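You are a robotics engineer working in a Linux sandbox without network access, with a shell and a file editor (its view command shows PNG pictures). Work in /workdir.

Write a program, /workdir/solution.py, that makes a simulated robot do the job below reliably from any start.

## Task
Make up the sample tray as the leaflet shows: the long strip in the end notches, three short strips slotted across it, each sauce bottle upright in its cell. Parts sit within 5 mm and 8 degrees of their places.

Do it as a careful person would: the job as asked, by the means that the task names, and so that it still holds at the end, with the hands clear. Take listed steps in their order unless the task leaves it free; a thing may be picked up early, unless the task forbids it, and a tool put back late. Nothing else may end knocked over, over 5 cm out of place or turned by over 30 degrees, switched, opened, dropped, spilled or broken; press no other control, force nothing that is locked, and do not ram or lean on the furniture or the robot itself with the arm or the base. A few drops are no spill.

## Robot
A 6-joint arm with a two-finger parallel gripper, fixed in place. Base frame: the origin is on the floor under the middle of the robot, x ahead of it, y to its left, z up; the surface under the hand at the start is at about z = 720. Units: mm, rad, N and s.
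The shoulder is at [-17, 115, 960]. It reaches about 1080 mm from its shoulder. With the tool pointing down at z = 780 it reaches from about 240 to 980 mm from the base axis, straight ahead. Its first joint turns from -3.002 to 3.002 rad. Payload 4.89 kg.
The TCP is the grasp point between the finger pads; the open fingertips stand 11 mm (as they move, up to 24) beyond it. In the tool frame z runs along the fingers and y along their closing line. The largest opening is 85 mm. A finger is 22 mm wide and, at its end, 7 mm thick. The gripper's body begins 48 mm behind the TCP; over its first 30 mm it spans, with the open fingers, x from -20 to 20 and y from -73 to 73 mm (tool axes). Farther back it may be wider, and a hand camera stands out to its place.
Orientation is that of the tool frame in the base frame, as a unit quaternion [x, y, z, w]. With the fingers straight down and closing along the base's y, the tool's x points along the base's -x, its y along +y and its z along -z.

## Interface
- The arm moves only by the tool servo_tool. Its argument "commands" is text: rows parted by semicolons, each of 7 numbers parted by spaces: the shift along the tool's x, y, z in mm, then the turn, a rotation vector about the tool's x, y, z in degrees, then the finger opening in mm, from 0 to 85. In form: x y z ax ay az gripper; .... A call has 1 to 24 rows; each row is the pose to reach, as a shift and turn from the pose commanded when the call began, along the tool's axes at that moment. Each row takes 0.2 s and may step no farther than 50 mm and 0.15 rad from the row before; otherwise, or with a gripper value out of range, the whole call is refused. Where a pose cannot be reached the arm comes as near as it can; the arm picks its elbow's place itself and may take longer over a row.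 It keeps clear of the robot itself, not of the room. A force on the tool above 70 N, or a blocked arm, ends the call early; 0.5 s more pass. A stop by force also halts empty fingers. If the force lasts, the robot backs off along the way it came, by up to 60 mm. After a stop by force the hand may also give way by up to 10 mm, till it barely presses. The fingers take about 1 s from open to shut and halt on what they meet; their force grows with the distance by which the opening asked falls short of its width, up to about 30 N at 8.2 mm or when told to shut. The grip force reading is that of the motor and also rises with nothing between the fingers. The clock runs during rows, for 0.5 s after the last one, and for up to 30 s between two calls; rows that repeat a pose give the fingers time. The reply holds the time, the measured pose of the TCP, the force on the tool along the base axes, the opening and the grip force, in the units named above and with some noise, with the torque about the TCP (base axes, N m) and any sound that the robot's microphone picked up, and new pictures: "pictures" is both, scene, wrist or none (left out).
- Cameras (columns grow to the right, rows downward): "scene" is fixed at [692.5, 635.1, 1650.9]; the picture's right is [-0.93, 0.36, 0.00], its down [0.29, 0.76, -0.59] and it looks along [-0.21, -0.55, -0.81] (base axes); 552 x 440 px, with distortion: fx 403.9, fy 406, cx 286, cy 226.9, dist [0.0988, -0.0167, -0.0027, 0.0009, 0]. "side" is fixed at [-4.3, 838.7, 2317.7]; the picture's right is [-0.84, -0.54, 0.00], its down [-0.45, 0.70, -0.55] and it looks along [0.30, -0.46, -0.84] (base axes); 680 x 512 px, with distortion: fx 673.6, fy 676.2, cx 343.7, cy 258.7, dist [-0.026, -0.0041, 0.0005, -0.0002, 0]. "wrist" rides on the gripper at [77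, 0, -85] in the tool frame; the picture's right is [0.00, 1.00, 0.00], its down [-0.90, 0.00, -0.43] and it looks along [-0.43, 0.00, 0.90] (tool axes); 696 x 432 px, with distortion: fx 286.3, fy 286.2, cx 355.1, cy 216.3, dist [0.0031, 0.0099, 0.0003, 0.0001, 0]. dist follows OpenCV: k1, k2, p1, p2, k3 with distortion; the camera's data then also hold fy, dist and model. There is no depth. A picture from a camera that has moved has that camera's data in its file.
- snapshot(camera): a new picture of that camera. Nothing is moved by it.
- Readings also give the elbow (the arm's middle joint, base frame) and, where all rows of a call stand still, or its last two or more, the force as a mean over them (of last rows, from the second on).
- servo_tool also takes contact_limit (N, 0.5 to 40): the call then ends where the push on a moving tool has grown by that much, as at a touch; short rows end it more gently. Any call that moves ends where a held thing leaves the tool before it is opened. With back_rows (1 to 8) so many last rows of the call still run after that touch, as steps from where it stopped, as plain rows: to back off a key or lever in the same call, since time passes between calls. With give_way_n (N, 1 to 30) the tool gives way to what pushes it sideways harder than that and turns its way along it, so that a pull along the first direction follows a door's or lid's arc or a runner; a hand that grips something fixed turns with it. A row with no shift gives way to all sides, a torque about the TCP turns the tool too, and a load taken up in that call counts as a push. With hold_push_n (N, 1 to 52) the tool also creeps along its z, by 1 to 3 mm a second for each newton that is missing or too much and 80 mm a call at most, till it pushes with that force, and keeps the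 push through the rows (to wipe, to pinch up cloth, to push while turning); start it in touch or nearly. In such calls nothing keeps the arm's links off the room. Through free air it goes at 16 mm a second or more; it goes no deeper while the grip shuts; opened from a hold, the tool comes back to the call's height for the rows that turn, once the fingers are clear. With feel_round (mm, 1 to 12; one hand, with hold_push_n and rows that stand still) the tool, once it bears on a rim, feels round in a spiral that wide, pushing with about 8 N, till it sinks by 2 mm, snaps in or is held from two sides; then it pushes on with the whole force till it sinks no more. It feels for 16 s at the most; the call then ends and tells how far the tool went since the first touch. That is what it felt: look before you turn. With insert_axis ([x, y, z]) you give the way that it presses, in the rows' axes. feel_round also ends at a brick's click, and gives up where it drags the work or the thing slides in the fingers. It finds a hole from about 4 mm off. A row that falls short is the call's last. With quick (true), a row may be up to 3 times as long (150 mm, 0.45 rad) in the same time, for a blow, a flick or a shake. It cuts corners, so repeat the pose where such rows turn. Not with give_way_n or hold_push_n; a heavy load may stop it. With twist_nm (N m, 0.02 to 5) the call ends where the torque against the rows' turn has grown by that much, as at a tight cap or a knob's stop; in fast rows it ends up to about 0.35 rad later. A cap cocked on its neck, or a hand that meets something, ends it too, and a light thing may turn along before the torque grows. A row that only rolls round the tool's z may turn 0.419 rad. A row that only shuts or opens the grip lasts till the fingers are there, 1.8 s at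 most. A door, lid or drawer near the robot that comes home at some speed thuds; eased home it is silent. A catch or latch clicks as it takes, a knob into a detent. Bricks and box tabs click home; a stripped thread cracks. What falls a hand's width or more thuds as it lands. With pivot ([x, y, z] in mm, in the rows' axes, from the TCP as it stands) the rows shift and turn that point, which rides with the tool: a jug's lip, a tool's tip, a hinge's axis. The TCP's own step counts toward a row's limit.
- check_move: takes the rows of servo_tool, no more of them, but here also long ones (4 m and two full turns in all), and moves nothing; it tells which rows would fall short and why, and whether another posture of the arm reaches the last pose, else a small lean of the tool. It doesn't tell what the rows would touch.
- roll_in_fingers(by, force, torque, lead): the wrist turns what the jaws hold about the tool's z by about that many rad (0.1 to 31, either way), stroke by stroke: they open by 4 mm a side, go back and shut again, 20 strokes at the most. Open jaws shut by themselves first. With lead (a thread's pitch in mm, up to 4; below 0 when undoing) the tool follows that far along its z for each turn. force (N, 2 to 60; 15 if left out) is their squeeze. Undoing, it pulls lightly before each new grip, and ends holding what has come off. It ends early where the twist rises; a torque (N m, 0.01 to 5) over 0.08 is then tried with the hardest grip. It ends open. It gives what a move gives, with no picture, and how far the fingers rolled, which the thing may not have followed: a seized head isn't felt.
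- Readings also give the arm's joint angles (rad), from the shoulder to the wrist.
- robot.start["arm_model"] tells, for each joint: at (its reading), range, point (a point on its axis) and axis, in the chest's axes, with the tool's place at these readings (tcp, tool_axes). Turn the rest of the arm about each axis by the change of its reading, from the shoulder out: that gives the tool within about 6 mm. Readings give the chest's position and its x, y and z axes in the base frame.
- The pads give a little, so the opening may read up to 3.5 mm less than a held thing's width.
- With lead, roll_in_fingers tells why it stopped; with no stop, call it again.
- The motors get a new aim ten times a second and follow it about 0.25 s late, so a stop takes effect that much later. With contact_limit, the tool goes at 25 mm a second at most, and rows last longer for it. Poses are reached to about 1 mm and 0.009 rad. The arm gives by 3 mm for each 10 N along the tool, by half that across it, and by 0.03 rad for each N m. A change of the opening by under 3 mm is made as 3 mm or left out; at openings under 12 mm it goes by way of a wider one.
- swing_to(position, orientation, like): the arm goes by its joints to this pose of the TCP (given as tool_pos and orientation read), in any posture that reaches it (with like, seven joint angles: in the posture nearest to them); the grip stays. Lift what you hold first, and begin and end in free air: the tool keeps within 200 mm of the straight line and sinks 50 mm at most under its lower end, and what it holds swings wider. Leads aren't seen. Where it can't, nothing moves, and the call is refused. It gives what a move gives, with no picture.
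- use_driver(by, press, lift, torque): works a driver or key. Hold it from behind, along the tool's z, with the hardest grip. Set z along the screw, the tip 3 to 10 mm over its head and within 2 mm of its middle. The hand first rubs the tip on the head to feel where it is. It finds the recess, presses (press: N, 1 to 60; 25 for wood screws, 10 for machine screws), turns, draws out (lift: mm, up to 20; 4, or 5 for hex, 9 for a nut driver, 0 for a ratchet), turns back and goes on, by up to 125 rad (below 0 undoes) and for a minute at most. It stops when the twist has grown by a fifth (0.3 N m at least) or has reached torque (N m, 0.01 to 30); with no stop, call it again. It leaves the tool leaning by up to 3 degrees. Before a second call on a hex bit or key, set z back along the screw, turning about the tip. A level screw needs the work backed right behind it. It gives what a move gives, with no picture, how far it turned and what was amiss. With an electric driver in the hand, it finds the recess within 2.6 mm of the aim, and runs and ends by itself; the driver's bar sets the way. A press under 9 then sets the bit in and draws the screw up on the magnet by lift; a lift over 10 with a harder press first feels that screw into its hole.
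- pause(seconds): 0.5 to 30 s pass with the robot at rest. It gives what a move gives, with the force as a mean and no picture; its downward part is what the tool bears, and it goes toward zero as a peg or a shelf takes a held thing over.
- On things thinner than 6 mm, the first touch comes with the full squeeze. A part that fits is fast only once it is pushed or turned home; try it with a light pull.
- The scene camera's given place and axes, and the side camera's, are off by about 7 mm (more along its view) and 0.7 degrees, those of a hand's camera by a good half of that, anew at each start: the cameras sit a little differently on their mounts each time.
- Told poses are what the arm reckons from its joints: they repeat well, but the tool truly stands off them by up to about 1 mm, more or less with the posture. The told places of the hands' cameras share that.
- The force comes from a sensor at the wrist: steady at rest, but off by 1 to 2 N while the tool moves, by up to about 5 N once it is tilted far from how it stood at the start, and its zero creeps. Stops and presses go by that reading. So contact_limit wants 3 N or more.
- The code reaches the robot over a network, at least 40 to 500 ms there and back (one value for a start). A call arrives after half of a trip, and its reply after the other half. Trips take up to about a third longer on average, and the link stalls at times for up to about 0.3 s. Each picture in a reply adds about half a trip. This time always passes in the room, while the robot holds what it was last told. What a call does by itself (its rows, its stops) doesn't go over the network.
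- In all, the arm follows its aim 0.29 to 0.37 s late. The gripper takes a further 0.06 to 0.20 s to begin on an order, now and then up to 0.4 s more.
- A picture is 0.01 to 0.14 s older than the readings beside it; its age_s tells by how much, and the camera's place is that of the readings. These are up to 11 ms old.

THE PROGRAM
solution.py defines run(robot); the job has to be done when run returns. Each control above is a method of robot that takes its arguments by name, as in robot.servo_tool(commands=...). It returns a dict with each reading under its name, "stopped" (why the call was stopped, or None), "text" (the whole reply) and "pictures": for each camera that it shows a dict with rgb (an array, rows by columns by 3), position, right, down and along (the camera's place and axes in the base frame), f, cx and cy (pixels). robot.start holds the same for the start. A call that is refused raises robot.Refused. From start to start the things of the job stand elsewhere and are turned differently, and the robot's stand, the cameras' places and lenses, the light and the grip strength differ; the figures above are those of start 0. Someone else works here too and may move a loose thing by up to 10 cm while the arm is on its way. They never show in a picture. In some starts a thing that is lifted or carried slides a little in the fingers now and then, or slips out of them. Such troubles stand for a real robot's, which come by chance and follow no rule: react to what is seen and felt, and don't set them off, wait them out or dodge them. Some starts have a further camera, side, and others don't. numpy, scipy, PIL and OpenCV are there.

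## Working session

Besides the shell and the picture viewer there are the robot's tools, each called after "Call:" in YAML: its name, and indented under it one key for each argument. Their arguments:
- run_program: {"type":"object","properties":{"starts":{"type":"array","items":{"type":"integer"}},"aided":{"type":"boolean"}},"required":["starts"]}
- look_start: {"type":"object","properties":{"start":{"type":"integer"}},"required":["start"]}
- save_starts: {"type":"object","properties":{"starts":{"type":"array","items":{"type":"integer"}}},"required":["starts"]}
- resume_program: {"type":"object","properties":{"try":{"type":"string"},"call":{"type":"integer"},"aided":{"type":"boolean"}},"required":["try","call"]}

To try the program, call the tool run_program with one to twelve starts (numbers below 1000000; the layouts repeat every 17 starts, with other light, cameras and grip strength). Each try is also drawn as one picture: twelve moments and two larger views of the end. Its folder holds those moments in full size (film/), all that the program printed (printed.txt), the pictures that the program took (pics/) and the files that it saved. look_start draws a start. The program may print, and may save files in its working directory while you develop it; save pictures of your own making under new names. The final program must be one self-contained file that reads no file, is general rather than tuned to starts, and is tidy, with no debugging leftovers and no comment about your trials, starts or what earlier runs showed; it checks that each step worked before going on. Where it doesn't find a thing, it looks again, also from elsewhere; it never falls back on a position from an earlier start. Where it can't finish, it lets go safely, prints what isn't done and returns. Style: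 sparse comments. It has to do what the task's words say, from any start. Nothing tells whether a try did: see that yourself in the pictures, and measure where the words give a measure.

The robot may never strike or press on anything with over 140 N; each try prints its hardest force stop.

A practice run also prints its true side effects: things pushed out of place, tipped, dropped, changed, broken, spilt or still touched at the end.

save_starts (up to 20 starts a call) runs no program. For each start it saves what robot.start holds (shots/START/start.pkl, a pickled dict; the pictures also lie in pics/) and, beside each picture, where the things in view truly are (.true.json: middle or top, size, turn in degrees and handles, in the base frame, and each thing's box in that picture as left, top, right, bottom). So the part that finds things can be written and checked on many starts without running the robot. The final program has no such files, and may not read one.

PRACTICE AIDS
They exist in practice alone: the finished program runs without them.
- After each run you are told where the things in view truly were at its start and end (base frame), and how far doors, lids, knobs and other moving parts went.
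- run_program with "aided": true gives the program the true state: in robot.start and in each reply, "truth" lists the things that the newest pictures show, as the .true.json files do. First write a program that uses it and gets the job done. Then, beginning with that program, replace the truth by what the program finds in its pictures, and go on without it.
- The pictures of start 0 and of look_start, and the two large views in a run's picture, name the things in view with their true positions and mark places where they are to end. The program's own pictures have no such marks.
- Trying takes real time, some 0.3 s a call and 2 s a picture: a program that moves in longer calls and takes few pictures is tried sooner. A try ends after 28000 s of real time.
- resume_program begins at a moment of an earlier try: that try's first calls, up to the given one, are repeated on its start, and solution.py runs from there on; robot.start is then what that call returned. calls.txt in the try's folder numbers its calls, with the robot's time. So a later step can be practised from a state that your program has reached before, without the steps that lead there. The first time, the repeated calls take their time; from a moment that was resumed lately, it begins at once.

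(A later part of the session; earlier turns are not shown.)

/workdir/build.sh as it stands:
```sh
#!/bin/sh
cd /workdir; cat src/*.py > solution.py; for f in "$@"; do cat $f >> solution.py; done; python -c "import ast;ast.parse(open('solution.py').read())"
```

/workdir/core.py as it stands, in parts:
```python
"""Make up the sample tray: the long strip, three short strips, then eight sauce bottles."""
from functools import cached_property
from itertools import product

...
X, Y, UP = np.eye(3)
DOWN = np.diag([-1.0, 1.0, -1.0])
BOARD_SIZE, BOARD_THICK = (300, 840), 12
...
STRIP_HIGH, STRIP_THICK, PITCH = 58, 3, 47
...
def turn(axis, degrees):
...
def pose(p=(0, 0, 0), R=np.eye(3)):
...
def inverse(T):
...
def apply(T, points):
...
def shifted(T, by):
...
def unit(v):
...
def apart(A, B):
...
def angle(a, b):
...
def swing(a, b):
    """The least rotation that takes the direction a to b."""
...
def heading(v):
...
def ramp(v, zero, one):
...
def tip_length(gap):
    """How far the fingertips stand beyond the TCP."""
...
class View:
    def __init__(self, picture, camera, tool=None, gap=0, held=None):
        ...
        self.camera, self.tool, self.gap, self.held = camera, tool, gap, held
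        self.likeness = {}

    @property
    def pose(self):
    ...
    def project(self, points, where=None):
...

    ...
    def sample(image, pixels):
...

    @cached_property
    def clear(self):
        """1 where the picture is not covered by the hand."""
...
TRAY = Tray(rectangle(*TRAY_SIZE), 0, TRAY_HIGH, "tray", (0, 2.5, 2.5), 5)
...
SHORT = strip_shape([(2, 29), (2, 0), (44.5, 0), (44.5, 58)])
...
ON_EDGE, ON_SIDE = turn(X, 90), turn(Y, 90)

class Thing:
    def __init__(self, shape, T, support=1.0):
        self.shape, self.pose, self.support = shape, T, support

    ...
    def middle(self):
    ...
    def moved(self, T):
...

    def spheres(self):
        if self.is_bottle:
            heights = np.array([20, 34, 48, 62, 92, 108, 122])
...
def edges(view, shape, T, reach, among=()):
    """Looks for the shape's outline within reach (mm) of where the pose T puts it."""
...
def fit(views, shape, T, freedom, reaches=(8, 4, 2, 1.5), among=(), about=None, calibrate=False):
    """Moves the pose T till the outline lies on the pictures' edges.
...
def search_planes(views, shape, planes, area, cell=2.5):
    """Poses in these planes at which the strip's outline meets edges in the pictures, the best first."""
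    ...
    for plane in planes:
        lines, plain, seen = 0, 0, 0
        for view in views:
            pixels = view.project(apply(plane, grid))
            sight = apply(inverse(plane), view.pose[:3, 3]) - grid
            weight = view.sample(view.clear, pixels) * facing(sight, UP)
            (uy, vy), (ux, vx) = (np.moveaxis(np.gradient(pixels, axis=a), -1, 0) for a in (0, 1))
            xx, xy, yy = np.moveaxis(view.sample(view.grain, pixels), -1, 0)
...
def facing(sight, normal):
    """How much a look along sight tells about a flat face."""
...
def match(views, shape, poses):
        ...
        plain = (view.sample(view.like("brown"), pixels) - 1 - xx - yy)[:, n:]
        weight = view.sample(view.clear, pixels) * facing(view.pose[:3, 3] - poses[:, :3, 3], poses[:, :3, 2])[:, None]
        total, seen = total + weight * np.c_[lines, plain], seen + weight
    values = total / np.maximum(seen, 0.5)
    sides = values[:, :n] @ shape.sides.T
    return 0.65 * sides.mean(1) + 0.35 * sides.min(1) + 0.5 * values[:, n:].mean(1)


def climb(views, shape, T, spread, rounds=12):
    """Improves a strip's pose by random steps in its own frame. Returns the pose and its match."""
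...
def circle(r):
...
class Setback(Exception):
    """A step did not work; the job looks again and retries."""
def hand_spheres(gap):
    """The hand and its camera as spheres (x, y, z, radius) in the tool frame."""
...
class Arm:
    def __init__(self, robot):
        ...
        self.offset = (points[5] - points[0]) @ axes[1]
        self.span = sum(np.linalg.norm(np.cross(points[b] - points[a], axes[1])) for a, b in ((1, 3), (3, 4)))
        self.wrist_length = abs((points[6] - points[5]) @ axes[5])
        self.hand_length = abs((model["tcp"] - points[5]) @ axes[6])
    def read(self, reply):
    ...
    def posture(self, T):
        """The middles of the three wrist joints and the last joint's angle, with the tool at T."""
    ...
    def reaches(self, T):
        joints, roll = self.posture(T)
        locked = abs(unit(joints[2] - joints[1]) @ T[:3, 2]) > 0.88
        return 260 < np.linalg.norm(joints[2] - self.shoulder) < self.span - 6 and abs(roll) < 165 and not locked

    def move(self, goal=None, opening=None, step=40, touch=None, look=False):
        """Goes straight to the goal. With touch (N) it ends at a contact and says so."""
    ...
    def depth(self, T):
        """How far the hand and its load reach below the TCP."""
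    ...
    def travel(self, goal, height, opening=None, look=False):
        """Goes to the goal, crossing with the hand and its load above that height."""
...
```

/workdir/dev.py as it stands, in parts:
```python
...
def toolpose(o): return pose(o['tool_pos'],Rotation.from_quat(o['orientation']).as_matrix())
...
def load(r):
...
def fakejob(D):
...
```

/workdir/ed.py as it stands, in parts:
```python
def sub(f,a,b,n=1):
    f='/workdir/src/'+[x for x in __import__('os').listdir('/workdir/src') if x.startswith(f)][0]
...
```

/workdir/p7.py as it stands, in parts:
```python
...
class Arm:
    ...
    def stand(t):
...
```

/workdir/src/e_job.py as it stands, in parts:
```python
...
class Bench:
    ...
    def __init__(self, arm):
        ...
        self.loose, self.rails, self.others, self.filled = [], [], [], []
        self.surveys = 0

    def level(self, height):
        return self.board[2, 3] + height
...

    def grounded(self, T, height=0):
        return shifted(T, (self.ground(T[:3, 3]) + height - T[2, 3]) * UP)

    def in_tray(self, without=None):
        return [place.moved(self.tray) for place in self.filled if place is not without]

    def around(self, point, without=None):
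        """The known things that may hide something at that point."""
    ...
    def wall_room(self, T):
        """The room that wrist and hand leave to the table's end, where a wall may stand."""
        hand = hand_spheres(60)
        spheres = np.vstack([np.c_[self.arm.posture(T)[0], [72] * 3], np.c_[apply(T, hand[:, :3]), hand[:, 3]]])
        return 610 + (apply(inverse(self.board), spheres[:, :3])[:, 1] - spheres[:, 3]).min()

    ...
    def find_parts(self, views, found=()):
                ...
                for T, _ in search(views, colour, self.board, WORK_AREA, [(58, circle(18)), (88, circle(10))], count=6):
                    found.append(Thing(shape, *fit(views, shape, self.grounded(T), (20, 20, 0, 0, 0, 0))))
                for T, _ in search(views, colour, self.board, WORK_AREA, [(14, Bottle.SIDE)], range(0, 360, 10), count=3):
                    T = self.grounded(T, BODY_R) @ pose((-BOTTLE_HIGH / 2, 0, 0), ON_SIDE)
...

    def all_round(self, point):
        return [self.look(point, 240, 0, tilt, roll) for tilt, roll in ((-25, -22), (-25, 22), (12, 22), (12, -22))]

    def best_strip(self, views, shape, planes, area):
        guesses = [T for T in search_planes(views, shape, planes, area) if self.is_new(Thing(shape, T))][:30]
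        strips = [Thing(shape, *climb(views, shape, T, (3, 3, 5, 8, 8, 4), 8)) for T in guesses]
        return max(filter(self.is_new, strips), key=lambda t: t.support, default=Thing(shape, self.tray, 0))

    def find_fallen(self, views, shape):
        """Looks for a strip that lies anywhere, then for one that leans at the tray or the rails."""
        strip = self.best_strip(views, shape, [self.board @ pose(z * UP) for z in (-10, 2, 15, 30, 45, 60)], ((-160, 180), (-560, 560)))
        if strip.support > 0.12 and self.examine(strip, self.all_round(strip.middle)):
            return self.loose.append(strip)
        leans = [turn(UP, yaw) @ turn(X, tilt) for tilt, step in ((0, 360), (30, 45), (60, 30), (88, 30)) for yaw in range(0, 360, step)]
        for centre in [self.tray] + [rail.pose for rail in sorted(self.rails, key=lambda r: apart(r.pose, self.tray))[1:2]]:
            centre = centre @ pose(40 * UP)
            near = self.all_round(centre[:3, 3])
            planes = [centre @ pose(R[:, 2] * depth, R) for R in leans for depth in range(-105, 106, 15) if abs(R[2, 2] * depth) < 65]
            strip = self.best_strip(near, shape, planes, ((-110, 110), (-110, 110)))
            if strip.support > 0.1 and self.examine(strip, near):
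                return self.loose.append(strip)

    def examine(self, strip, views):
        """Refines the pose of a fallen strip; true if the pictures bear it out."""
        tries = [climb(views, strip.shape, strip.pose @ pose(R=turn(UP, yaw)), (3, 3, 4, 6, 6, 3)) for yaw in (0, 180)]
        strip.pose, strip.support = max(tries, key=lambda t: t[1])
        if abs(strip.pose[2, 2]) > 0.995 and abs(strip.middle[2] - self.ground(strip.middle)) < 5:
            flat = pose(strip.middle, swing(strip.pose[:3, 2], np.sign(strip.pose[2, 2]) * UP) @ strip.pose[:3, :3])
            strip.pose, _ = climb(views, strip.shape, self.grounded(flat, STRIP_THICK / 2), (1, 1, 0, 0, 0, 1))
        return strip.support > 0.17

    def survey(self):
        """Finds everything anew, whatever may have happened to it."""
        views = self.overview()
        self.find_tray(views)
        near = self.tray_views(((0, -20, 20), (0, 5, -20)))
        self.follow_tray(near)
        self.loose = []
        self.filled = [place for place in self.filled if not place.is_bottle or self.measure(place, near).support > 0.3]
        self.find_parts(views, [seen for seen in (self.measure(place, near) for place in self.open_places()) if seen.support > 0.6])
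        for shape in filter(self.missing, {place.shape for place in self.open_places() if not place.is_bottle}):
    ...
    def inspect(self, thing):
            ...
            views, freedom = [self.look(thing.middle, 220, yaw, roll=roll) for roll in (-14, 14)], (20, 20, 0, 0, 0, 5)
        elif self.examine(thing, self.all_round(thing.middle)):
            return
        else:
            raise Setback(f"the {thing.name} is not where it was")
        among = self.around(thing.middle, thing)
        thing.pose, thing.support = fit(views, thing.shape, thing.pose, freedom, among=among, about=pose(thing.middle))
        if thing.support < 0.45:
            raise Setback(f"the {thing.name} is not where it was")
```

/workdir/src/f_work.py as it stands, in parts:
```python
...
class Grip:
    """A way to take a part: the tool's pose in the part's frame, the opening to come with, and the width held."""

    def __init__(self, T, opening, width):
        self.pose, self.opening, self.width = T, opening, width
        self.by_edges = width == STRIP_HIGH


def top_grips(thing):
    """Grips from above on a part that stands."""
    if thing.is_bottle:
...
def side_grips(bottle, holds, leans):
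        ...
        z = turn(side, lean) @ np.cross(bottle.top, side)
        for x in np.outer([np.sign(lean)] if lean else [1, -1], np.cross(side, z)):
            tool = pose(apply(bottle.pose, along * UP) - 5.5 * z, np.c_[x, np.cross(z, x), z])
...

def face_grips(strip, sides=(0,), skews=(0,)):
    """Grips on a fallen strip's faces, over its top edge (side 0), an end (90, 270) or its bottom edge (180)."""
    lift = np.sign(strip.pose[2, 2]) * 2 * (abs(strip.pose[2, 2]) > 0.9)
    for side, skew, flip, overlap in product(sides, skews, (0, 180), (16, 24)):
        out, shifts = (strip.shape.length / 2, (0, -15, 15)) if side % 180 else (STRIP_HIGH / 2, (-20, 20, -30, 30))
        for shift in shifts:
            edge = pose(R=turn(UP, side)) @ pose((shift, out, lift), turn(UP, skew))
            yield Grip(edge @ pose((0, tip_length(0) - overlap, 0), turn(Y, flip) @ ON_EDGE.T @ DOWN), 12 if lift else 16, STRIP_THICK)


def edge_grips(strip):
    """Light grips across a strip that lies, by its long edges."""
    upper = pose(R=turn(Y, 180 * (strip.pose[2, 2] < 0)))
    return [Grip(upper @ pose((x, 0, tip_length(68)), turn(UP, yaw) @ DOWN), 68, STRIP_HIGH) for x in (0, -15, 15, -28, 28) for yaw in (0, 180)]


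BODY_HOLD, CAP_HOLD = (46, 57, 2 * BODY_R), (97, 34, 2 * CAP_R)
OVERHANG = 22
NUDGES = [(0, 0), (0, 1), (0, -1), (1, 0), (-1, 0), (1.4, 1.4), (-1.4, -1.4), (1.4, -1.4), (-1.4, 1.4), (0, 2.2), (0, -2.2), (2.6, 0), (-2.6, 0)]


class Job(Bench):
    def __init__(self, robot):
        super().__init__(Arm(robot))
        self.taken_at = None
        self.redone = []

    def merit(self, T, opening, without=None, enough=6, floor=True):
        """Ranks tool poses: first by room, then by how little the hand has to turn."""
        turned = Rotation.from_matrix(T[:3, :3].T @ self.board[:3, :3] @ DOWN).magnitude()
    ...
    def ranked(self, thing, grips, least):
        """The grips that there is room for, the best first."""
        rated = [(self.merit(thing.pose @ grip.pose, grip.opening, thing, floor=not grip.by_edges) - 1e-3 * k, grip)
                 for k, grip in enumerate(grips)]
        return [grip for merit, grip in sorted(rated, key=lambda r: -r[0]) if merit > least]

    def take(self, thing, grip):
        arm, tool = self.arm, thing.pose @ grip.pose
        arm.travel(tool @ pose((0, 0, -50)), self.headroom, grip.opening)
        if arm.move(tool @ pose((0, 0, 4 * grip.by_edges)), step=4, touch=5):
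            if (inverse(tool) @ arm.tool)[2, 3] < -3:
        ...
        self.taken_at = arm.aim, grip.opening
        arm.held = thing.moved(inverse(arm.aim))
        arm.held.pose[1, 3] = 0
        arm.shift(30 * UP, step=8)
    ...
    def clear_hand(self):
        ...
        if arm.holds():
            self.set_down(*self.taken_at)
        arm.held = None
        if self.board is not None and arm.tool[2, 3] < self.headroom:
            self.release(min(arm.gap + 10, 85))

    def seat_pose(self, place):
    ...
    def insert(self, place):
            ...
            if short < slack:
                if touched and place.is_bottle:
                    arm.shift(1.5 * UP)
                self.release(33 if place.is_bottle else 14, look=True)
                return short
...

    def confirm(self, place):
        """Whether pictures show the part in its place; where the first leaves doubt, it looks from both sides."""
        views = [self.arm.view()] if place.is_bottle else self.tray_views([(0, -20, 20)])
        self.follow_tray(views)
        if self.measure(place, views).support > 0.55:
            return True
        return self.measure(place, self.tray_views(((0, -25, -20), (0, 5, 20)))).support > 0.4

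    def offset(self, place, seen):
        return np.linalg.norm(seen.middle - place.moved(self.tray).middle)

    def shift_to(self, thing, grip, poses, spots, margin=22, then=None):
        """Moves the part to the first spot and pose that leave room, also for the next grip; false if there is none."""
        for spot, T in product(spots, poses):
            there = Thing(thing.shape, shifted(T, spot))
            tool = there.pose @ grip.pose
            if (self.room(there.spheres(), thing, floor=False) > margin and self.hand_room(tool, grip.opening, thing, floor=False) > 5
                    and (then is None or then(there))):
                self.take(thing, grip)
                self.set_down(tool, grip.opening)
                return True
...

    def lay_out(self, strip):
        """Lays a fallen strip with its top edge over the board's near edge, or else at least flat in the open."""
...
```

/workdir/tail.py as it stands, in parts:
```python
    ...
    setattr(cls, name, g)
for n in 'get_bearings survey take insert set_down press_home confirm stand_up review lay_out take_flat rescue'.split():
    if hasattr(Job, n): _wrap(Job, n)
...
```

View /workdir/pics/m.png

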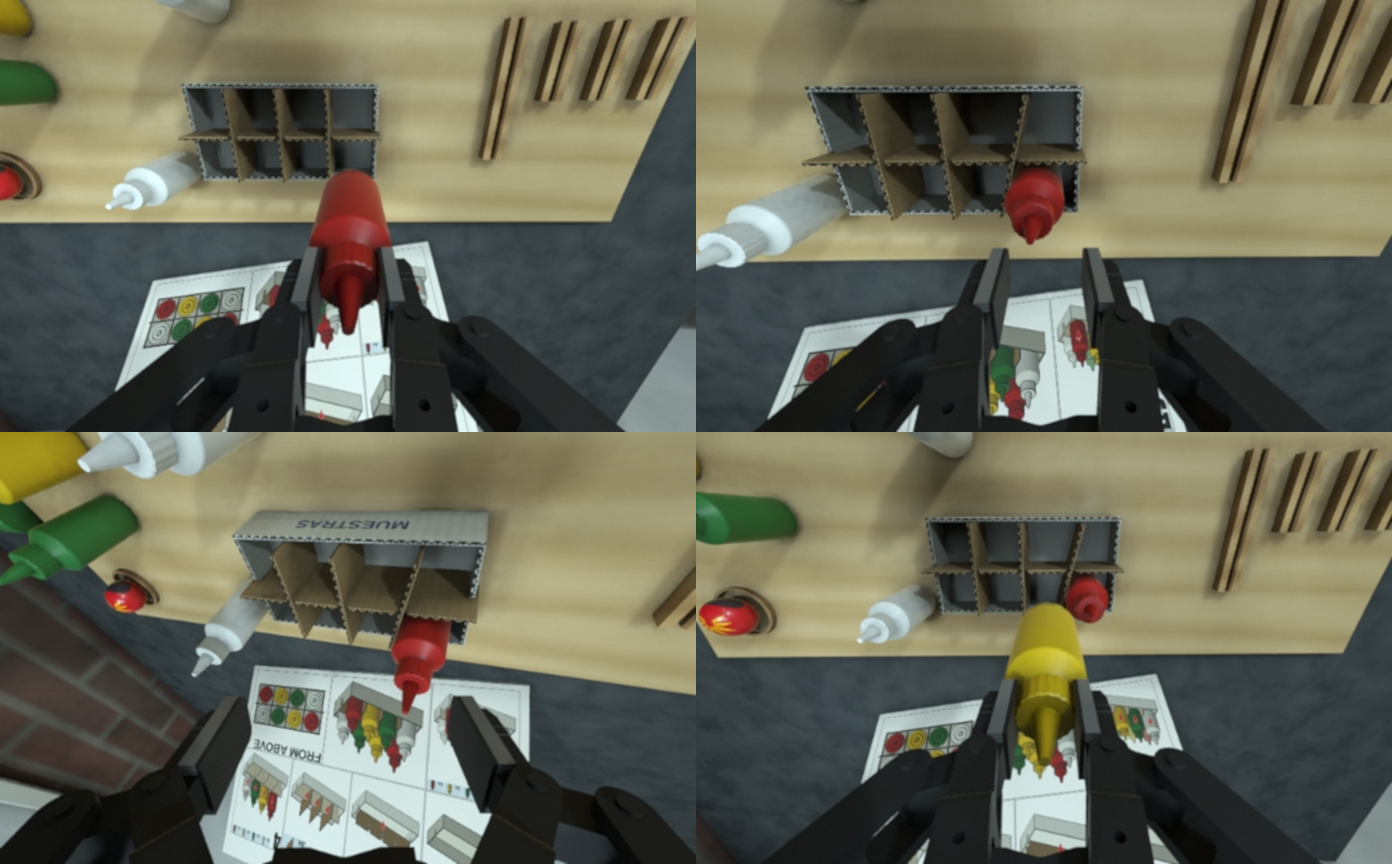

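```bash
cd /workdir; cp -r src src_v13; cat > e1.py <<'E'
from ed import sub
sub('a','from functools import cached_property\n','from contextlib import suppress\nfrom functools import cache, cached_property\n')
# ---- views
sub('b','''        self.likeness = {}
''','''        self.likeness = {}
        self.depth = np.full(self.rgb.shape[:2], 1e4, np.float32)
''')
sub('b','''    @cached_property
    def tones(self):''','''    def cover(self, points):
        """Notes that known things have their surfaces at these points."""
        high, wide = self.depth.shape
        u, v = np.clip(self.project(points).round().astype(int), 0, (wide - 1, high - 1)).T
        np.minimum.at(self.depth, (v, u), np.linalg.norm(points - self.pose[:3, 3], axis=1))
        self.depth = cv2.erode(self.depth, np.ones((7, 7), np.uint8))

    def sees(self, points, pixels):
        in_front = np.linalg.norm(points - self.pose[:3, 3], axis=-1) < self.sample(self.depth, pixels) + 9
        return self.sample(self.clear, pixels) * in_front

    @cached_property
    def tones(self):''')
sub('b','''        high, wide = self.depth.shape
        u, v = np.clip(self.project(points).round().astype(int), 0, (wide - 1, high - 1)).T
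        np.minimum.at(self.depth, (v, u), np.linalg.norm(points - self.pose[:3, 3], axis=1))
        self.depth = cv2.erode(self.depth, np.ones((7, 7), np.uint8))
''','''        depth = np.full_like(self.depth, 1e4)
        u, v = np.clip(self.project(points).round().astype(int), 0, np.array(depth.shape[::-1]) - 1).T
        np.minimum.at(depth, (v, u), np.linalg.norm(points - self.pose[:3, 3], axis=1))
        self.depth = cv2.erode(depth, np.ones((7, 7), np.uint8))
''')
# ---- shapes
sub('c','''class Thing:
''','''@cache
def skin(shape):
    points = np.mgrid[-100:101:4, -100:101:4, 0:125:4].reshape(3, -1).T
    return points[abs(shape.distance(points)) <= 2]


class Thing:
''')
sub('c','''    def spheres(self):
''','''    def skin(self):
        return apply(self.pose, skin(self.shape))

    def spheres(self):
''')
sub('c','''        lines, plain, seen = 0, 0, 0
        for view in views:
            pixels = view.project(apply(plane, grid))
            sight = apply(inverse(plane), view.pose[:3, 3]) - grid
            weight = view.sample(view.clear, pixels) * facing(sight, UP)
''','''        lines, plain, seen, points = 0, 0, 0, apply(plane, grid)
        for view in views:
            pixels = view.project(points)
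            weight = view.sees(points, pixels) * facing(view.pose[:3, 3] - points, plane[:3, 2])
''')
sub('c','''weight = view.sample(view.clear, pixels) * facing(view.pose[:3, 3] - poses''','''weight = view.sees(points[:, n:], pixels) * facing(view.pose[:3, 3] - poses''')
sub('c','''    values = total / np.maximum(seen, 0.5)
    sides = values[:, :n] @ shape.sides.T
    return 0.65 * sides.mean(1) + 0.35 * sides.min(1) + 0.5 * values[:, n:].mean(1)
''','''    values = total / np.maximum(seen, 0.5)
    sides = (values + 0.1 * ramp(seen, 0.5, 0))[:, :n] @ shape.sides.T
    return 0.65 * sides.mean(1) + 0.35 * sides.min(1) + 0.5 * values[:, n:].mean(1)
''')
# ---- arm
sub('d','''        self.span = sum(np.linalg.norm(np.cross(points[b] - points[a], axes[1])) for a, b in ((1, 3), (3, 4)))
''','''        self.upper, self.fore = (np.linalg.norm(np.cross(points[b] - points[a], axes[1])) for a, b in ((1, 3), (3, 4)))
        self.most_pitch = np.degrees(model["range"][4][1])
''')
sub('d','''        locked = abs(unit(joints[2] - joints[1]) @ T[:3, 2]) > 0.88
        return 260 < np.linalg.norm(joints[2] - self.shoulder) < self.span - 6 and abs(roll) < 165 and not locked
''','''        stretch, back, across = joints[2] - self.shoulder, joints[1] - joints[0], unit(joints[1] - joints[2])
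        length, out = np.linalg.norm(stretch), np.cross(across, UP)
        if not 260 < length < self.upper + self.fore - 6 or abs(roll) > 165 or abs(across @ T[:3, 2]) > 0.88:
            return False
        bend = np.degrees(np.arccos((self.fore ** 2 + length ** 2 - self.upper ** 2) / (2 * self.fore * length)))
        return angle(stretch, UP) + bend + heading((-back @ out, -back[2])) < self.most_pitch - 3
''')
# ---- bench
sub('e','''        self.surveys = 0
''','''        self.surveys = 0
        self.fell_at = None
''')
sub('e','''    def grounded(self, T, height=0):
        return shifted(T, (self.ground(T[:3, 3]) + height - T[2, 3]) * UP)
''','''    def grounded(self, T, height=0):
        return shifted(T, (self.ground(T[:3, 3]) + height - T[2, 3]) * UP)

    def stances(self, T):
        """The pose on the ground there; near an edge, on the ground of either side."""
        return [shifted(T, (z - T[2, 3]) * UP) for z in {self.ground(T[:3, 3] + [*step, 0]) for step in circle(12)}]
''')
sub('e','''        """The room that wrist and hand leave to the table's end, where a wall may stand."""
        hand = hand_spheres(60)
        spheres = np.vstack([np.c_[self.arm.posture(T)[0], [72] * 3], np.c_[apply(T, hand[:, :3]), hand[:, 3]]])
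        return 610 + (apply''','''        """The room that wrist and hand leave to the table's end, where a wall with a ledge may stand."""
        hand = hand_spheres(60)
        spheres = np.vstack([np.c_[self.arm.posture(T)[0], [72] * 3], np.c_[apply(T, hand[:, :3]), hand[:, 3]]])
        return 592 + (apply''')
sub('e','''                    found.append(Thing(shape, *fit(views, shape, self.grounded(T), (20, 20, 0, 0, 0, 0))))
''','''                    found += [Thing(shape, *fit(views, shape, P, (20, 20, 0, 0, 0, 0))) for P in self.stances(T)]
''')
s=open('src/e_job.py').read()
a=s.index('    def all_round(self'); b=s.index('    def survey(self')
s=s[:a]+'''    def all_round(self, point):
        return [self.look(point, 240, 0, tilt, roll) for tilt, roll in ((-25, -22), (-25, 22), (12, 22), (12, -22))]

    def cover(self, views, without=None):
        things = [t for t in self.loose + self.rails if t is not without] + self.in_tray() + [Thing(TRAY, self.tray)]
        for view in views:
            view.cover(np.vstack([t.skin() for t in things]))

    def rests(self, strip, slack):
        """Whether a strip could lie so: on something, and not in it."""
        return self.is_new(strip) and abs(self.room(np.pad(strip.skin(), ((0, 0), (0, 1))))) < slack

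    def strips_in(self, views, shape, planes, area):
        """Fallen strips that the pictures may show near these planes, the likeliest first."""
        self.cover(views)
        guesses = [T for T in search_planes(views, shape, planes, area) if self.rests(Thing(shape, T), 15)][:30]
        strips = [Thing(shape, *climb(views, shape, T, (3, 3, 5, 8, 8, 4), 8)) for T in guesses]
        return sorted((t for t in strips if t.support > 0.08 and self.rests(t, 7)), key=lambda t: -t.support)

    def candidates(self, views, shape):
        """Yields what may be a fallen strip: first those that lie level, then those that lean."""
        level = [self.board @ pose(z * UP) for z in (-10, 2, 15, 30, 45, 60)]
        leans = [turn(UP, yaw) @ turn(X, tilt) for tilt, step in ((0, 360), (30, 45), (60, 30), (88, 30)) for yaw in range(0, 360, step)]
        spots = [] if self.fell_at is None else [self.fell_at]
        for spot in spots + [self.tray[:3, 3]] + [rail.pose[:3, 3] for rail in self.rails[self.surveys % 2::2]]:
            centre = self.grounded(pose(spot, self.board[:3, :3]), 35)
            near = self.all_round(centre[:3, 3])
            views = views + near
            yield from self.strips_in(views, shape, level, ((-160, 180), (-560, 560)))[:4]
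            planes = [centre @ pose(R[:, 2] * depth, R) for R in leans for depth in range(-105, 106, 15) if abs(R[2, 2] * depth) < 65]
            yield from self.strips_in(near, shape, planes, ((-110, 110), (-110, 110)))[:2]

    def find_fallen(self, views, shape):
        seen = []
        for strip in self.candidates(views, shape):
            if all(strip.support > 1.2 * t.support or np.linalg.norm(strip.middle - t.middle) > 25 for t in seen):
                self.examine(strip)
                seen.append(strip)
                if strip.support > 0.24:
                    break
        self.adopt(sorted(seen, key=lambda t: t.support)[-1:], 0.16)

    def examine(self, strip):
        """Looks at a fallen strip from all round and corrects its pose."""
        views = self.all_round(strip.middle)
        self.cover(views, strip)
        tries = [climb(views, strip.shape, strip.pose @ pose(R=turn(UP, yaw)), (3, 3, 4, 6, 6, 3)) for yaw in (0, 180)]
        strip.pose, strip.support = max(tries, key=lambda t: t[1])
        if self.lies_flat(strip):
            flat = pose(strip.middle, swing(strip.pose[:3, 2], np.sign(strip.pose[2, 2]) * UP) @ strip.pose[:3, :3])
            strip.pose, _ = climb(views, strip.shape, self.grounded(flat, STRIP_THICK / 2), (1, 1, 0, 0, 0, 1))

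    def lies_flat(self, strip):
        return abs(strip.pose[2, 2]) > 0.995 and abs(strip.middle[2] - self.ground(strip.middle)) < 5

'''+s[b:]
s=s.replace('''        elif self.examine(thing, self.all_round(thing.middle)):
            return
        else:
            raise Setback(f"the {thing.name} is not where it was")
        among = self.around(thing.middle, thing)
        thing.pose, thing.support = fit(views, thing.shape, thing.pose, freedom, among=among, about=pose(thing.middle))
        if thing.support < 0.45:
''','''        else:
            views = None
            self.examine(thing)
        if views:
            among = self.around(thing.middle, thing)
            thing.pose, thing.support = fit(views, thing.shape, thing.pose, freedom, among=among, about=pose(thing.middle))
        if thing.support < (0.45 if views else 0.15):
''')
open('src/e_job.py','w').write(s)
# ---- work
sub('f','''    """A way to take a part: the tool's pose in the part's frame, the opening to come with, and the width held."""

    def __init__(self, T, opening, width):
        self.pose, self.opening, self.width = T, opening, width
        self.by_edges = width == STRIP_HIGH
''','''    """A way to take a part: the tool's pose in the part's frame, the opening to come with, and the width held.

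    shift is how the closing fingers move the part.
    """

    def __init__(self, T, opening, width, shift=np.eye(4)):
        self.pose, self.opening, self.width, self.shift = shift @ T, opening, width, shift
        self.by_edges = width == STRIP_HIGH
''')
sub('f','''        for x in np.outer([np.sign(lean)] if lean else [1, -1], np.cross(side, z)):''','''        for x in np.outer([1, -1] if abs(lean) < 40 else [np.sign(lean)], np.cross(side, z)):''')
s=open('src/f_work.py').read()
a=s.index('def face_grips'); b=s.index('BODY_HOLD, CAP')
s=s[:a]+'''def face_grips(strip, sides=(0,), skews=(0,)):
    """Grips on a fallen strip's faces, over its top edge (side 0), an end (90, 270) or its bottom edge (180)."""
    for side, skew, flip, overlap in product(sides, skews, (0, 180), (16, 24)):
        out, shifts = (strip.shape.length / 2, (0, -15, 15)) if side % 180 else (STRIP_HIGH / 2, (-20, 20, -30, 30))
        for shift in shifts:
            edge = pose(R=turn(UP, side)) @ pose((shift, out, 0), turn(UP, skew))
            yield Grip(edge @ pose((0, tip_length(0) - overlap, 0), turn(Y, flip) @ ON_EDGE.T @ DOWN), 16, STRIP_THICK)


def scoop_grips(strip):
    """Grips on a strip whose top edge overhangs: the lower finger tips it up about its bottom edge as it closes."""
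    hinge = pose((0, -STRIP_HIGH / 2, 0))
    for tilt, shift, flip in product((8, 15), (-20, 20), (0, 180)):
        tipped = hinge @ pose(R=turn(X, tilt * np.sign(strip.pose[2, 2]))) @ inverse(hinge)
        hold = pose((shift, STRIP_HIGH / 2 + tip_length(0) - 18, 0), turn(Y, flip) @ ON_EDGE.T @ DOWN)
        yield Grip(hold, 9 + 2 * STRIP_HIGH * np.sin(np.radians(tilt)), STRIP_THICK, tipped)


def over(strip, x, y, yaw, opening):
    """The tool's pose in a lying strip's frame, with the fingertips on it."""
    return pose(R=turn(Y, 180 * (strip.pose[2, 2] < 0))) @ pose((x, y, tip_length(opening)), turn(UP, yaw) @ DOWN)


def edge_grips(strip):
    """Light grips across a strip that lies, by its long edges."""
    return [Grip(over(strip, x, 0, yaw, 68), 68, STRIP_HIGH) for x in (0, -15, 15, -28, 28) for yaw in (0, 180)]


'''+s[b:]
open('src/f_work.py','w').write(s)
sub('f','''        self.redone = []
''','''        self.tried, self.redone = [], []
''')
sub('f','''        """The grips that there is room for, the best first."""
        rated = [(self.merit(thing.pose @ grip.pose, grip.opening, thing, floor=not grip.by_edges) - 1e-3 * k, grip)
                 for k, grip in enumerate(grips)]
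        return [grip for merit, grip in sorted(rated, key=lambda r: -r[0]) if merit > least]
''','''        """The grips that there is room for: the best first, and those already tried last."""
        rated = []
        for k, grip in enumerate(grips):
            T = thing.pose @ grip.pose
            merit = self.merit(T, grip.opening, thing, floor=not grip.by_edges)
            tries = sum(apart(T, P) < 10 and abs(T - P)[:3, :3].max() < 0.12 for P in self.tried)
            if merit > least:
                rated.append((3 * tries - merit + 1e-3 * k, grip))
        return [grip for _, grip in sorted(rated, key=lambda r: r[0])]
''')
sub('f','''        arm.travel(tool @ pose((0, 0, -50)), self.headroom, grip.opening)
''','''        self.tried.append(tool)
        arm.travel(tool @ pose((0, 0, -50)), self.headroom, grip.opening)
''')
sub('f','''        arm.held = thing.moved(inverse(arm.aim))
''','''        arm.held = Thing(thing.shape, inverse(arm.aim) @ thing.pose @ grip.shift)
''')
sub('f','''            self.set_down(*self.taken_at)
        arm.held = None
        if self.board is not None and arm.tool[2, 3] < self.headroom:
            self.release(min(arm.gap + 10, 85))
''','''            return self.set_down(*self.taken_at)
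        if arm.held:
            arm.held, self.fell_at = None, arm.tool[:3, 3]
        if self.board is not None and arm.tool[2, 3] < self.headroom:
            with suppress(Setback):
                self.release(min(arm.gap + 10, 85))
''')
sub('f','''                if touched and place.is_bottle:
                    arm.shift(1.5 * UP)
''','''                if place.is_bottle:
                    # Going back to the cell's middle also straightens a short strip that stood askew.
                    arm.move(shifted(seat, (arm.aim[2, 3] - seat[2, 3] + 1.5 * touched) * UP), step=4)
''')
s=open('src/f_work.py').read()
a=s.index('    def confirm(self'); b=s.index('    def offset(self')
s=s[:a]+'''    def confirm(self, place):
        """Checks that pictures show the part in its place; where the first leaves doubt, it looks from both sides."""
        views = [self.arm.view()] if place.is_bottle else self.tray_views([(0, -20, 20)])
        self.follow_tray(views)
        seen = self.measure(place, views)
        if seen.support < 0.55 or self.offset(place, seen) > 3:
            self.judge(place, self.tray_views(((0, -25, -20), (0, 5, 20))), 0.4)

    def judge(self, place, views, least):
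        """Takes a place as empty again if its part is not seen there, or if its bottle has to be set once more."""
        seen = self.measure(place, views)
        if seen.support < least:
            self.filled.remove(place)
            raise Setback(f"the {place.name} is not in its place")
        if place.is_bottle and self.offset(place, seen) > 3.3 and self.redone.count(place) < 3:
            self.redone.append(place)
            self.filled.remove(place)
            self.loose.append(seen)

'''+s[b:]
a=s.index('    def lay_out(self')
s=s[:a]+'''    def slide(self, strip):
        """Draws a strip that lies flat to where there is room beside it, under the fingertips; false if it can't."""
        arm = self.arm
        room = min(self.room(strip.spheres(), strip, floor=False), 3) - 1.5
        for distance, bearing in product((30, 60, 100), range(0, 360, 30)):
            way = turn(UP, bearing) @ self.board[:3, 0] * distance
            path = [strip.moved(pose(way * share)) for share in (0.2, 0.4, 0.7, 1)]
            if (self.lies_flat(path[-1]) and self.room(path[-1].spheres(), strip, floor=False) > 12
                    and all(self.room(there.spheres(), strip, floor=False) > room for there in path)):
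                for x, y, yaw in product((0, -20, 20), (0, -14, 14), (90, -90, 0, 180)):
                    hold = over(strip, x, y, yaw, 16)
                    if all(self.hand_room(there.pose @ hold, 16, strip, floor=False) > 3 for there in (strip, *path)):
                        arm.travel(shifted(strip.pose @ hold, 25 * UP), self.headroom, 16)
                        arm.move(shifted(strip.pose @ hold, -4 * UP), step=3, touch=5)
                        arm.shift(-1.2 * UP)
                        arm.shift(way, step=6)
                        arm.shift(30 * UP, step=12)
                        strip.pose, self.fell_at = path[-1].pose, path[-1].middle
                        return True
        return False

    def lay_out(self, strip):
        """Lays a fallen strip with its top edge over the board's near edge, or else at least flat in the open."""
        ys = sorted(range(-330, 361, 30), key=lambda y: abs(y - 270))
        edge = apply(self.board, [(STRIP_HIGH / 2 - OVERHANG - BOARD_SIZE[0] / 2, y, STRIP_THICK / 2) for y in ys])
        flat = pose(R=self.board[:3, :3] @ turn(UP, 90) @ turn(Y, 180 * (strip.pose[2, 2] < 0)))
        for least in (0, -5):
            for grip in self.ranked(strip, edge_grips(strip), least):
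                if self.shift_to(strip, grip, [flat], edge, 6, lambda there: self.ranked(there, scoop_grips(there), 0)):
                    return
            if self.lies_flat(strip) and self.slide(strip):
                return
            for grip in self.ranked(strip, face_grips(strip, (0, 90, 180, 270), (0, -30, 30)), least)[:3]:
                leaning = [pose(R=self.board[:3, :3] @ turn(UP, yaw) @ turn(X, 45) @ DOWN @ grip.pose[:3, :3].T) for yaw in (0, 180, 90, -90)]
                poses = [shifted(T, -apply(T, strip.shape.points)[:, 2].min() * UP) for T in leaning]
                if self.shift_to(strip, grip, poses, self.free_spots(apply(self.board, (-80, 150, 0)))):
                    self.fell_at = self.loose[-1].middle
                    return self.survey()
        raise Setback(f"there is no room to take the {strip.name}")

    def ready_grips(self, thing):
        """Grips with which the part can go straight into the tray."""
        if thing.upright:
            return self.ranked(thing, top_grips(thing), -3)
        if thing.is_bottle:
            return []
        return self.ranked(thing, scoop_grips(thing), -1) if self.lies_flat(thing) else self.ranked(thing, face_grips(thing), 0.5)

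    def advance(self, places):
        """Does the next thing that is needed to fill one of these places."""
        def rank(pair):
            place, thing = pair
            stray = self.over_tray(thing.middle, 20) or not (thing.is_bottle or self.in_rail(thing))
            return self.offset(place, thing) > 12, not stray, not thing.upright, places.index(place), apart(thing.pose, self.tray)

        pairs = [(place, thing) for place in places for thing in self.loose if thing.shape is place.shape]
        if not pairs:
            raise Setback(f"no {places[0].name} is to be seen")
        place, thing = min(pairs, key=rank)
        if thing.upright and self.offset(place, thing) < 3:
            self.loose.remove(thing)
            short = np.inf
        else:
            self.inspect(thing)
            grips = self.ready_grips(thing)
            if not grips:
                return self.stand_up(thing) if thing.is_bottle else self.lay_out(thing)
            self.take(thing, grips[0])
            short = self.insert(place)
        if not (place.is_bottle or short < 2 or self.press_home(place)):
            raise Setback(f"the {place.name} does not go down")
        self.filled.append(place)
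        self.confirm(place)

    def review(self):
        views = self.tray_views(((0, -20, 22), (0, -20, -22), (0, 12, -22), (0, 12, 22)), 280)
        self.follow_tray(views)
        for place in PLACES[4:]:
            self.judge(place, views, 0.25)

    def work(self):
        """Goes on till the tray is made up, or till many steps in a row have brought it no further."""
        next_look, most, idle = self.get_bearings, 0, 0
        while idle < 20:
            try:
                if next_look:
                    self.clear_hand()
                    next_look()
                    next_look = None
                if self.open_places():
                    self.advance(self.open_places())
                if not self.open_places():
                    self.review()
                    if not self.open_places():
                        return
            except (Setback, self.arm.robot.Refused) as setback:
                print(f"Trying again: {setback}")
                next_look = next_look or self.survey
            most, idle = (len(self.filled), 0) if len(self.filled) > most else (most, idle + 1)
        with suppress(Setback, self.arm.robot.Refused):
            self.clear_hand()
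            self.arm.shift(max(self.arm.robot.start["tool_pos"][2] - self.arm.aim[2, 3], 0) * UP)


def run(robot):
    job = Job(robot)
    job.work()
    missing = [place.name for place in PLACES if place not in job.filled]
    print("Not in the tray: " + ", ".join(missing) if missing else "The tray is made up.")
'''
open('src/f_work.py','w').write(s)
E
python e1.py && sed -i "s/^_wrap(Job, 'best_strip'.*/_wrap(Job, 'strips_in', lambda s, r, *a: say('strips_in', len(a[0]), len(a[2]), ' | '.join(_d(t) for t in r[:2])))/; s/take_flat rescue/slide/" tail.py && ./build.sh tail.py && cat t13.py t17.py
```

```text
from dev import *
import time
def cases():
    for r in ('012_start3','012_start4','012_start5','012_start19','012_start8'):
        D=load(r); S=pickle.load(open(f'runs/{r}/state.pkl','rb'))
        for k,s in S.items():
            j=fakejob(D); j.filled=[PLACES[i] for i in s['filled']]
            sh={t.name:t.shape for t in PLACES}; j.loose=[Thing(sh[n],T) for n,T in s['loose']]
            j.rails=[Thing(Prism(p,0,14,None,(),10),T) for p,T in s['rails']]
            G=lambda tag:[v for i,v in D['V'].items() if D['rec'][i][0]==tag]
            tr=[t for t in [o for tag,_,o in D['rec'] if tag=='near%d'%k][0]['truth'] if 'div' in t['name']]
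            yield r,k,j,G('ov%d'%k),G('near%d'%k),tr,s['new'][0]
def show(j,T,tr):
    t=min(tr,key=lambda t:np.linalg.norm(T[:3,3]-t['centre'])); e=T[:3,3]-t['centre']
    return 'X' if np.linalg.norm(e)>12 else '%s/%d-%d'%(e.round().astype(int),angle(T[:3,1],UP),t['tilt'])
if __name__=='__main__':
  for r,k,j,ov,near,tr,new in cases():
    shape=LONG if 'long' in new['name'] else SHORT; t0=time.time()
    c=search_planes(ov,shape,[j.board@pose(z*UP) for z in (-10,2,15,30,45,60)],((-220,220),(-600,600)),6)
    t1=time.time(); print(r,k,apply(inverse(j.board),new['centre']).round(),new['tilt'],'%.1fs'%(t1-t0),end=' ')
    for T,sc in c:
        T,s=fit(ov,shape,T,(10,10,10,10,10,10),(6,4,2,1.5),j.around(T[:3,3])); print('| %.2f %.2f'%(sc,s),show(j,T,tr),end='')
    print()
from t13 import *
for r,k,j,ov,near,tr,new in cases():
    if r[4:]+str(k) not in ('start41','start80','start31','start192','start81','start33'): continue
    shape=LONG if 'long' in new['name'] else SHORT; t0=time.time()
    j.all_round=lambda p:near
    j.find_fallen(ov,shape); t=j.loose[-1]
    print(r,k,'%.1fs'%(time.time()-t0),t.name,round(t.support,2),show(j,t.pose,tr),end=' ')
    if t.is_bottle: print(); continue
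    t0=time.time(); log=[]
    j.take=lambda th,g:log.append(('take',g.width,g.pose[:3,3].round().tolist())); j.set_down=lambda T,o:log.append(('put',apply(inverse(j.board),T[:3,3]).round().tolist())); j.survey=lambda:0
    print('top',len(j.ranked(t,face_grips(t),.5)),end=' ')
    try: j.lay_out(t)
    except Setback as e: log.append(str(e))
    print(log,'%.1fs'%(time.time()-t0))
```

```bash
cd /workdir; cat > e2.py <<'E'
from ed import sub
sub('f','''    for tilt, shift, flip in product((8, 15), (-20, 20), (0, 180)):''','''    for tilt, shift, flip in product((0, 7, 14), (-20, 20), (0, 180)):''')
sub('f','''STRIP_HIGH / 2 + tip_length(0) - 18, 0)''','''STRIP_HIGH / 2 + tip_length(0) - 16, 0)''')
sub('f','''        yield Grip(hold, 9 + 2 * STRIP_HIGH * np.sin(np.radians(tilt)), STRIP_THICK, tipped)''','''        yield Grip(hold, 8 + 1.85 * tilt, STRIP_THICK, tipped)''')
E
python e2.py; cat > t20.py <<'E'
from dev import *
D=load('013_start33'); j=fakejob(D); R=D['rec']
for i in (54,68,73,74): print(j.arm.reaches(toolpose(R[i][2])),end=' ')
print()
for s in range(17):
    S=pickle.load(open(f'shots/{s}/start.pkl','rb'))
    import json
    tr=[t for f in glob.glob(f'shots/{s}/pics/*.true.json') for t in (lambda d: d if isinstance(d,list) else d.get('things',[]))(json.load(open(f)))]
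    L=[t for t in tr if 'long' in t['name']][0]; B=turn(UP,L['yaw']); o=np.array(L['centre'])+B@[35,-235,0]; o[2]=732
    j.board=pose(o-B@[25,0,0],B); j.tray=j.board@pose((25,0,0))
    class F: start=S
    j.arm=Arm(F)
    out=[]
    for y in range(-300,361,60):
        T=j.board@pose((29-OVERHANG-150,y,1.5),turn(UP,90)); t=Thing(SHORT,T)
        gs=list(scoop_grips(t)); m=[j.hand_room(T@g.pose,g.opening,t) for g in gs]
        out.append(''.join('.' if max(m[k*4:k*4+4])<-1 else str(k) for k in range(3)))
    print(s,j.board[:2,3].round(),L['yaw'],j.arm.shoulder.round(),' '.join(out))
print([round(x,1) for x in m])
E
python t20.py
```

```text
True True True False 
0 [575.  82.] 0.0 [ 60.  -0. 960.] ... ... ... ... ... ... ... ... ... ..2 ..2 ...
1 [625. 182.] 0.0 [ 60.   0. 960.] ... ... ... ... ... ... ... ..2 .12 .12 ..2 ...
2 [675.  82.] 0.0 [ 60.  -0. 960.] ... ... ... ... ... ... ... ... ... ..2 .12 012
3 [625. 132.] 0.0 [ 60.   0. 960.] ... ... ... ... ... ... ... ... ..2 .12 .12 ..2
4 [675. 182.] 0.0 [ 60.  -0. 960.] ... ... ... ... ... ... ... ..2 .12 012 012 012
5 [775. 182.] 0.0 [ 60.  -0. 960.] ... ... ... ... ... ... ..2 .12 012 012 012 012
6 [725. 132.] 0.0 [ 60.   0. 960.] ... ... ... ... ... ... ... ... ..2 .12 012 012
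7 [775. 182.] 0.0 [ 60.   0. 960.] ... ... ... ... ... ... ..2 .12 012 012 012 012
8 [725. 132.] 0.0 [ 60.   0. 960.] ... ... ... ... ... ... ... ... ..2 .12 012 012
9 [625. 132.] 0.0 [ 60.   0. 960.] ... ... ... ... ... ... ... ... ..2 .12 .12 ..2
10 [725. 132.] 0.0 [ 60.  -0. 960.] ... ... ... ... ... ... ... ... ..2 .12 012 012
11 [625. 182.] 0.0 [ 60.   0. 960.] ... ... ... ... ... ... ... ..2 .12 .12 ..2 ...
12 [278. 606.] 45.0 [ 60.   0. 960.] ... ... ... ... ... ... ..2 .12 012 ..2 ..2 ...
13 [675. 182.] 0.0 [ 60.  -0. 960.] ... ... ... ... ... ... ... ..2 .12 012 012 012
14 [675. 182.] 0.0 [ 60.   0. 960.] ... ... ... ... ... ... ... ..2 .12 012 012 012
15 [ 606. -348.] -45.0 [ 60.   0. 960.] ... ... ... ... ... ... ... ... ..2 .12 012 012
16 [725. 132.] 0.0 [ 60.   0. 960.] ... ... ... ... ... ... ... ... ..2 .12 012 012
[np.float64(2.5), np.float64(2.5), np.float64(2.5), np.float64(2.5), np.float64(1.7), np.float64(1.7), np.float64(1.7), np.float64(1.7), np.float64(1.6), np.float64(1.6), np.float64(1.6), np.float64(1.6)]
```

```bash
cd /workdir; python - <<'E'
from ed import sub
sub('d','abs(across @ T[:3, 2]) > 0.88','abs(across @ T[:3, 2]) > 0.92')
E
cat > drop2.py <<'E'

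P_STRIP, P_BOTTLE, MOST, STOP_AFTER = 0.6, 0.0, 3, 4
_servo_state = dict(n=0, armed=False)
def _servo(self, **k):
    job = CTX['job']; arm = job.arm; st = _servo_state
    rng = st.setdefault('rng', np.random.default_rng(int(np.sum(self.start['pictures']['wrist']['rgb'][::7, ::7]))))
    rows = [r.split() for r in k['commands'].split(';')]
    way = np.array(rows[-1][:3], float) @ arm.aim[:3, :3].T
    if arm.held and STACK[-1:] == ['insert'] and np.hypot(*way[:2]) > 60 and st['n'] < MOST and rng.random() < (P_BOTTLE if arm.held.is_bottle else P_STRIP):
        st['n'] += 1
        at = int(rng.integers(0, len(rows)))
        rows = rows[:at + 3]
        for r in rows[at:]: r[6] = '40' if arm.held.is_bottle else '16'
        self.r.servo_tool(commands='; '.join(' '.join(r) for r in rows))
        o = dict(self.r.servo_tool(commands='0 0 0 0 0 0 0', pictures='scene')); o['stopped'] = 'forced drop'
        key = 'sauce' if arm.held.is_bottle else 'div'
        known = [t.middle for t in job.loose + job.in_tray()]
        say('FORCED', [(t['name'][:6], _loc(t['centre']).round().tolist(), t['yaw'], t['tilt']) for t in o.get('truth') or [] if key in t['name'] and all(np.linalg.norm(c - t['centre']) > 8 for c in known)])
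        return self.keep(o, k)
    return self.keep(self.r.servo_tool(**k), k)
Proxy.servo_tool = _servo
_advance = Job.advance
class Done(Exception): pass
def _adv(self, places):
    if len(self.filled) >= STOP_AFTER: raise Done()
    return _advance(self, places)
Job.advance = _adv
_run0 = _run
def _run(robot):
    try: _run0(robot)
    except Done: print('done early')
E
./build.sh tail.py drop2.py
```

```text
(no output)
```

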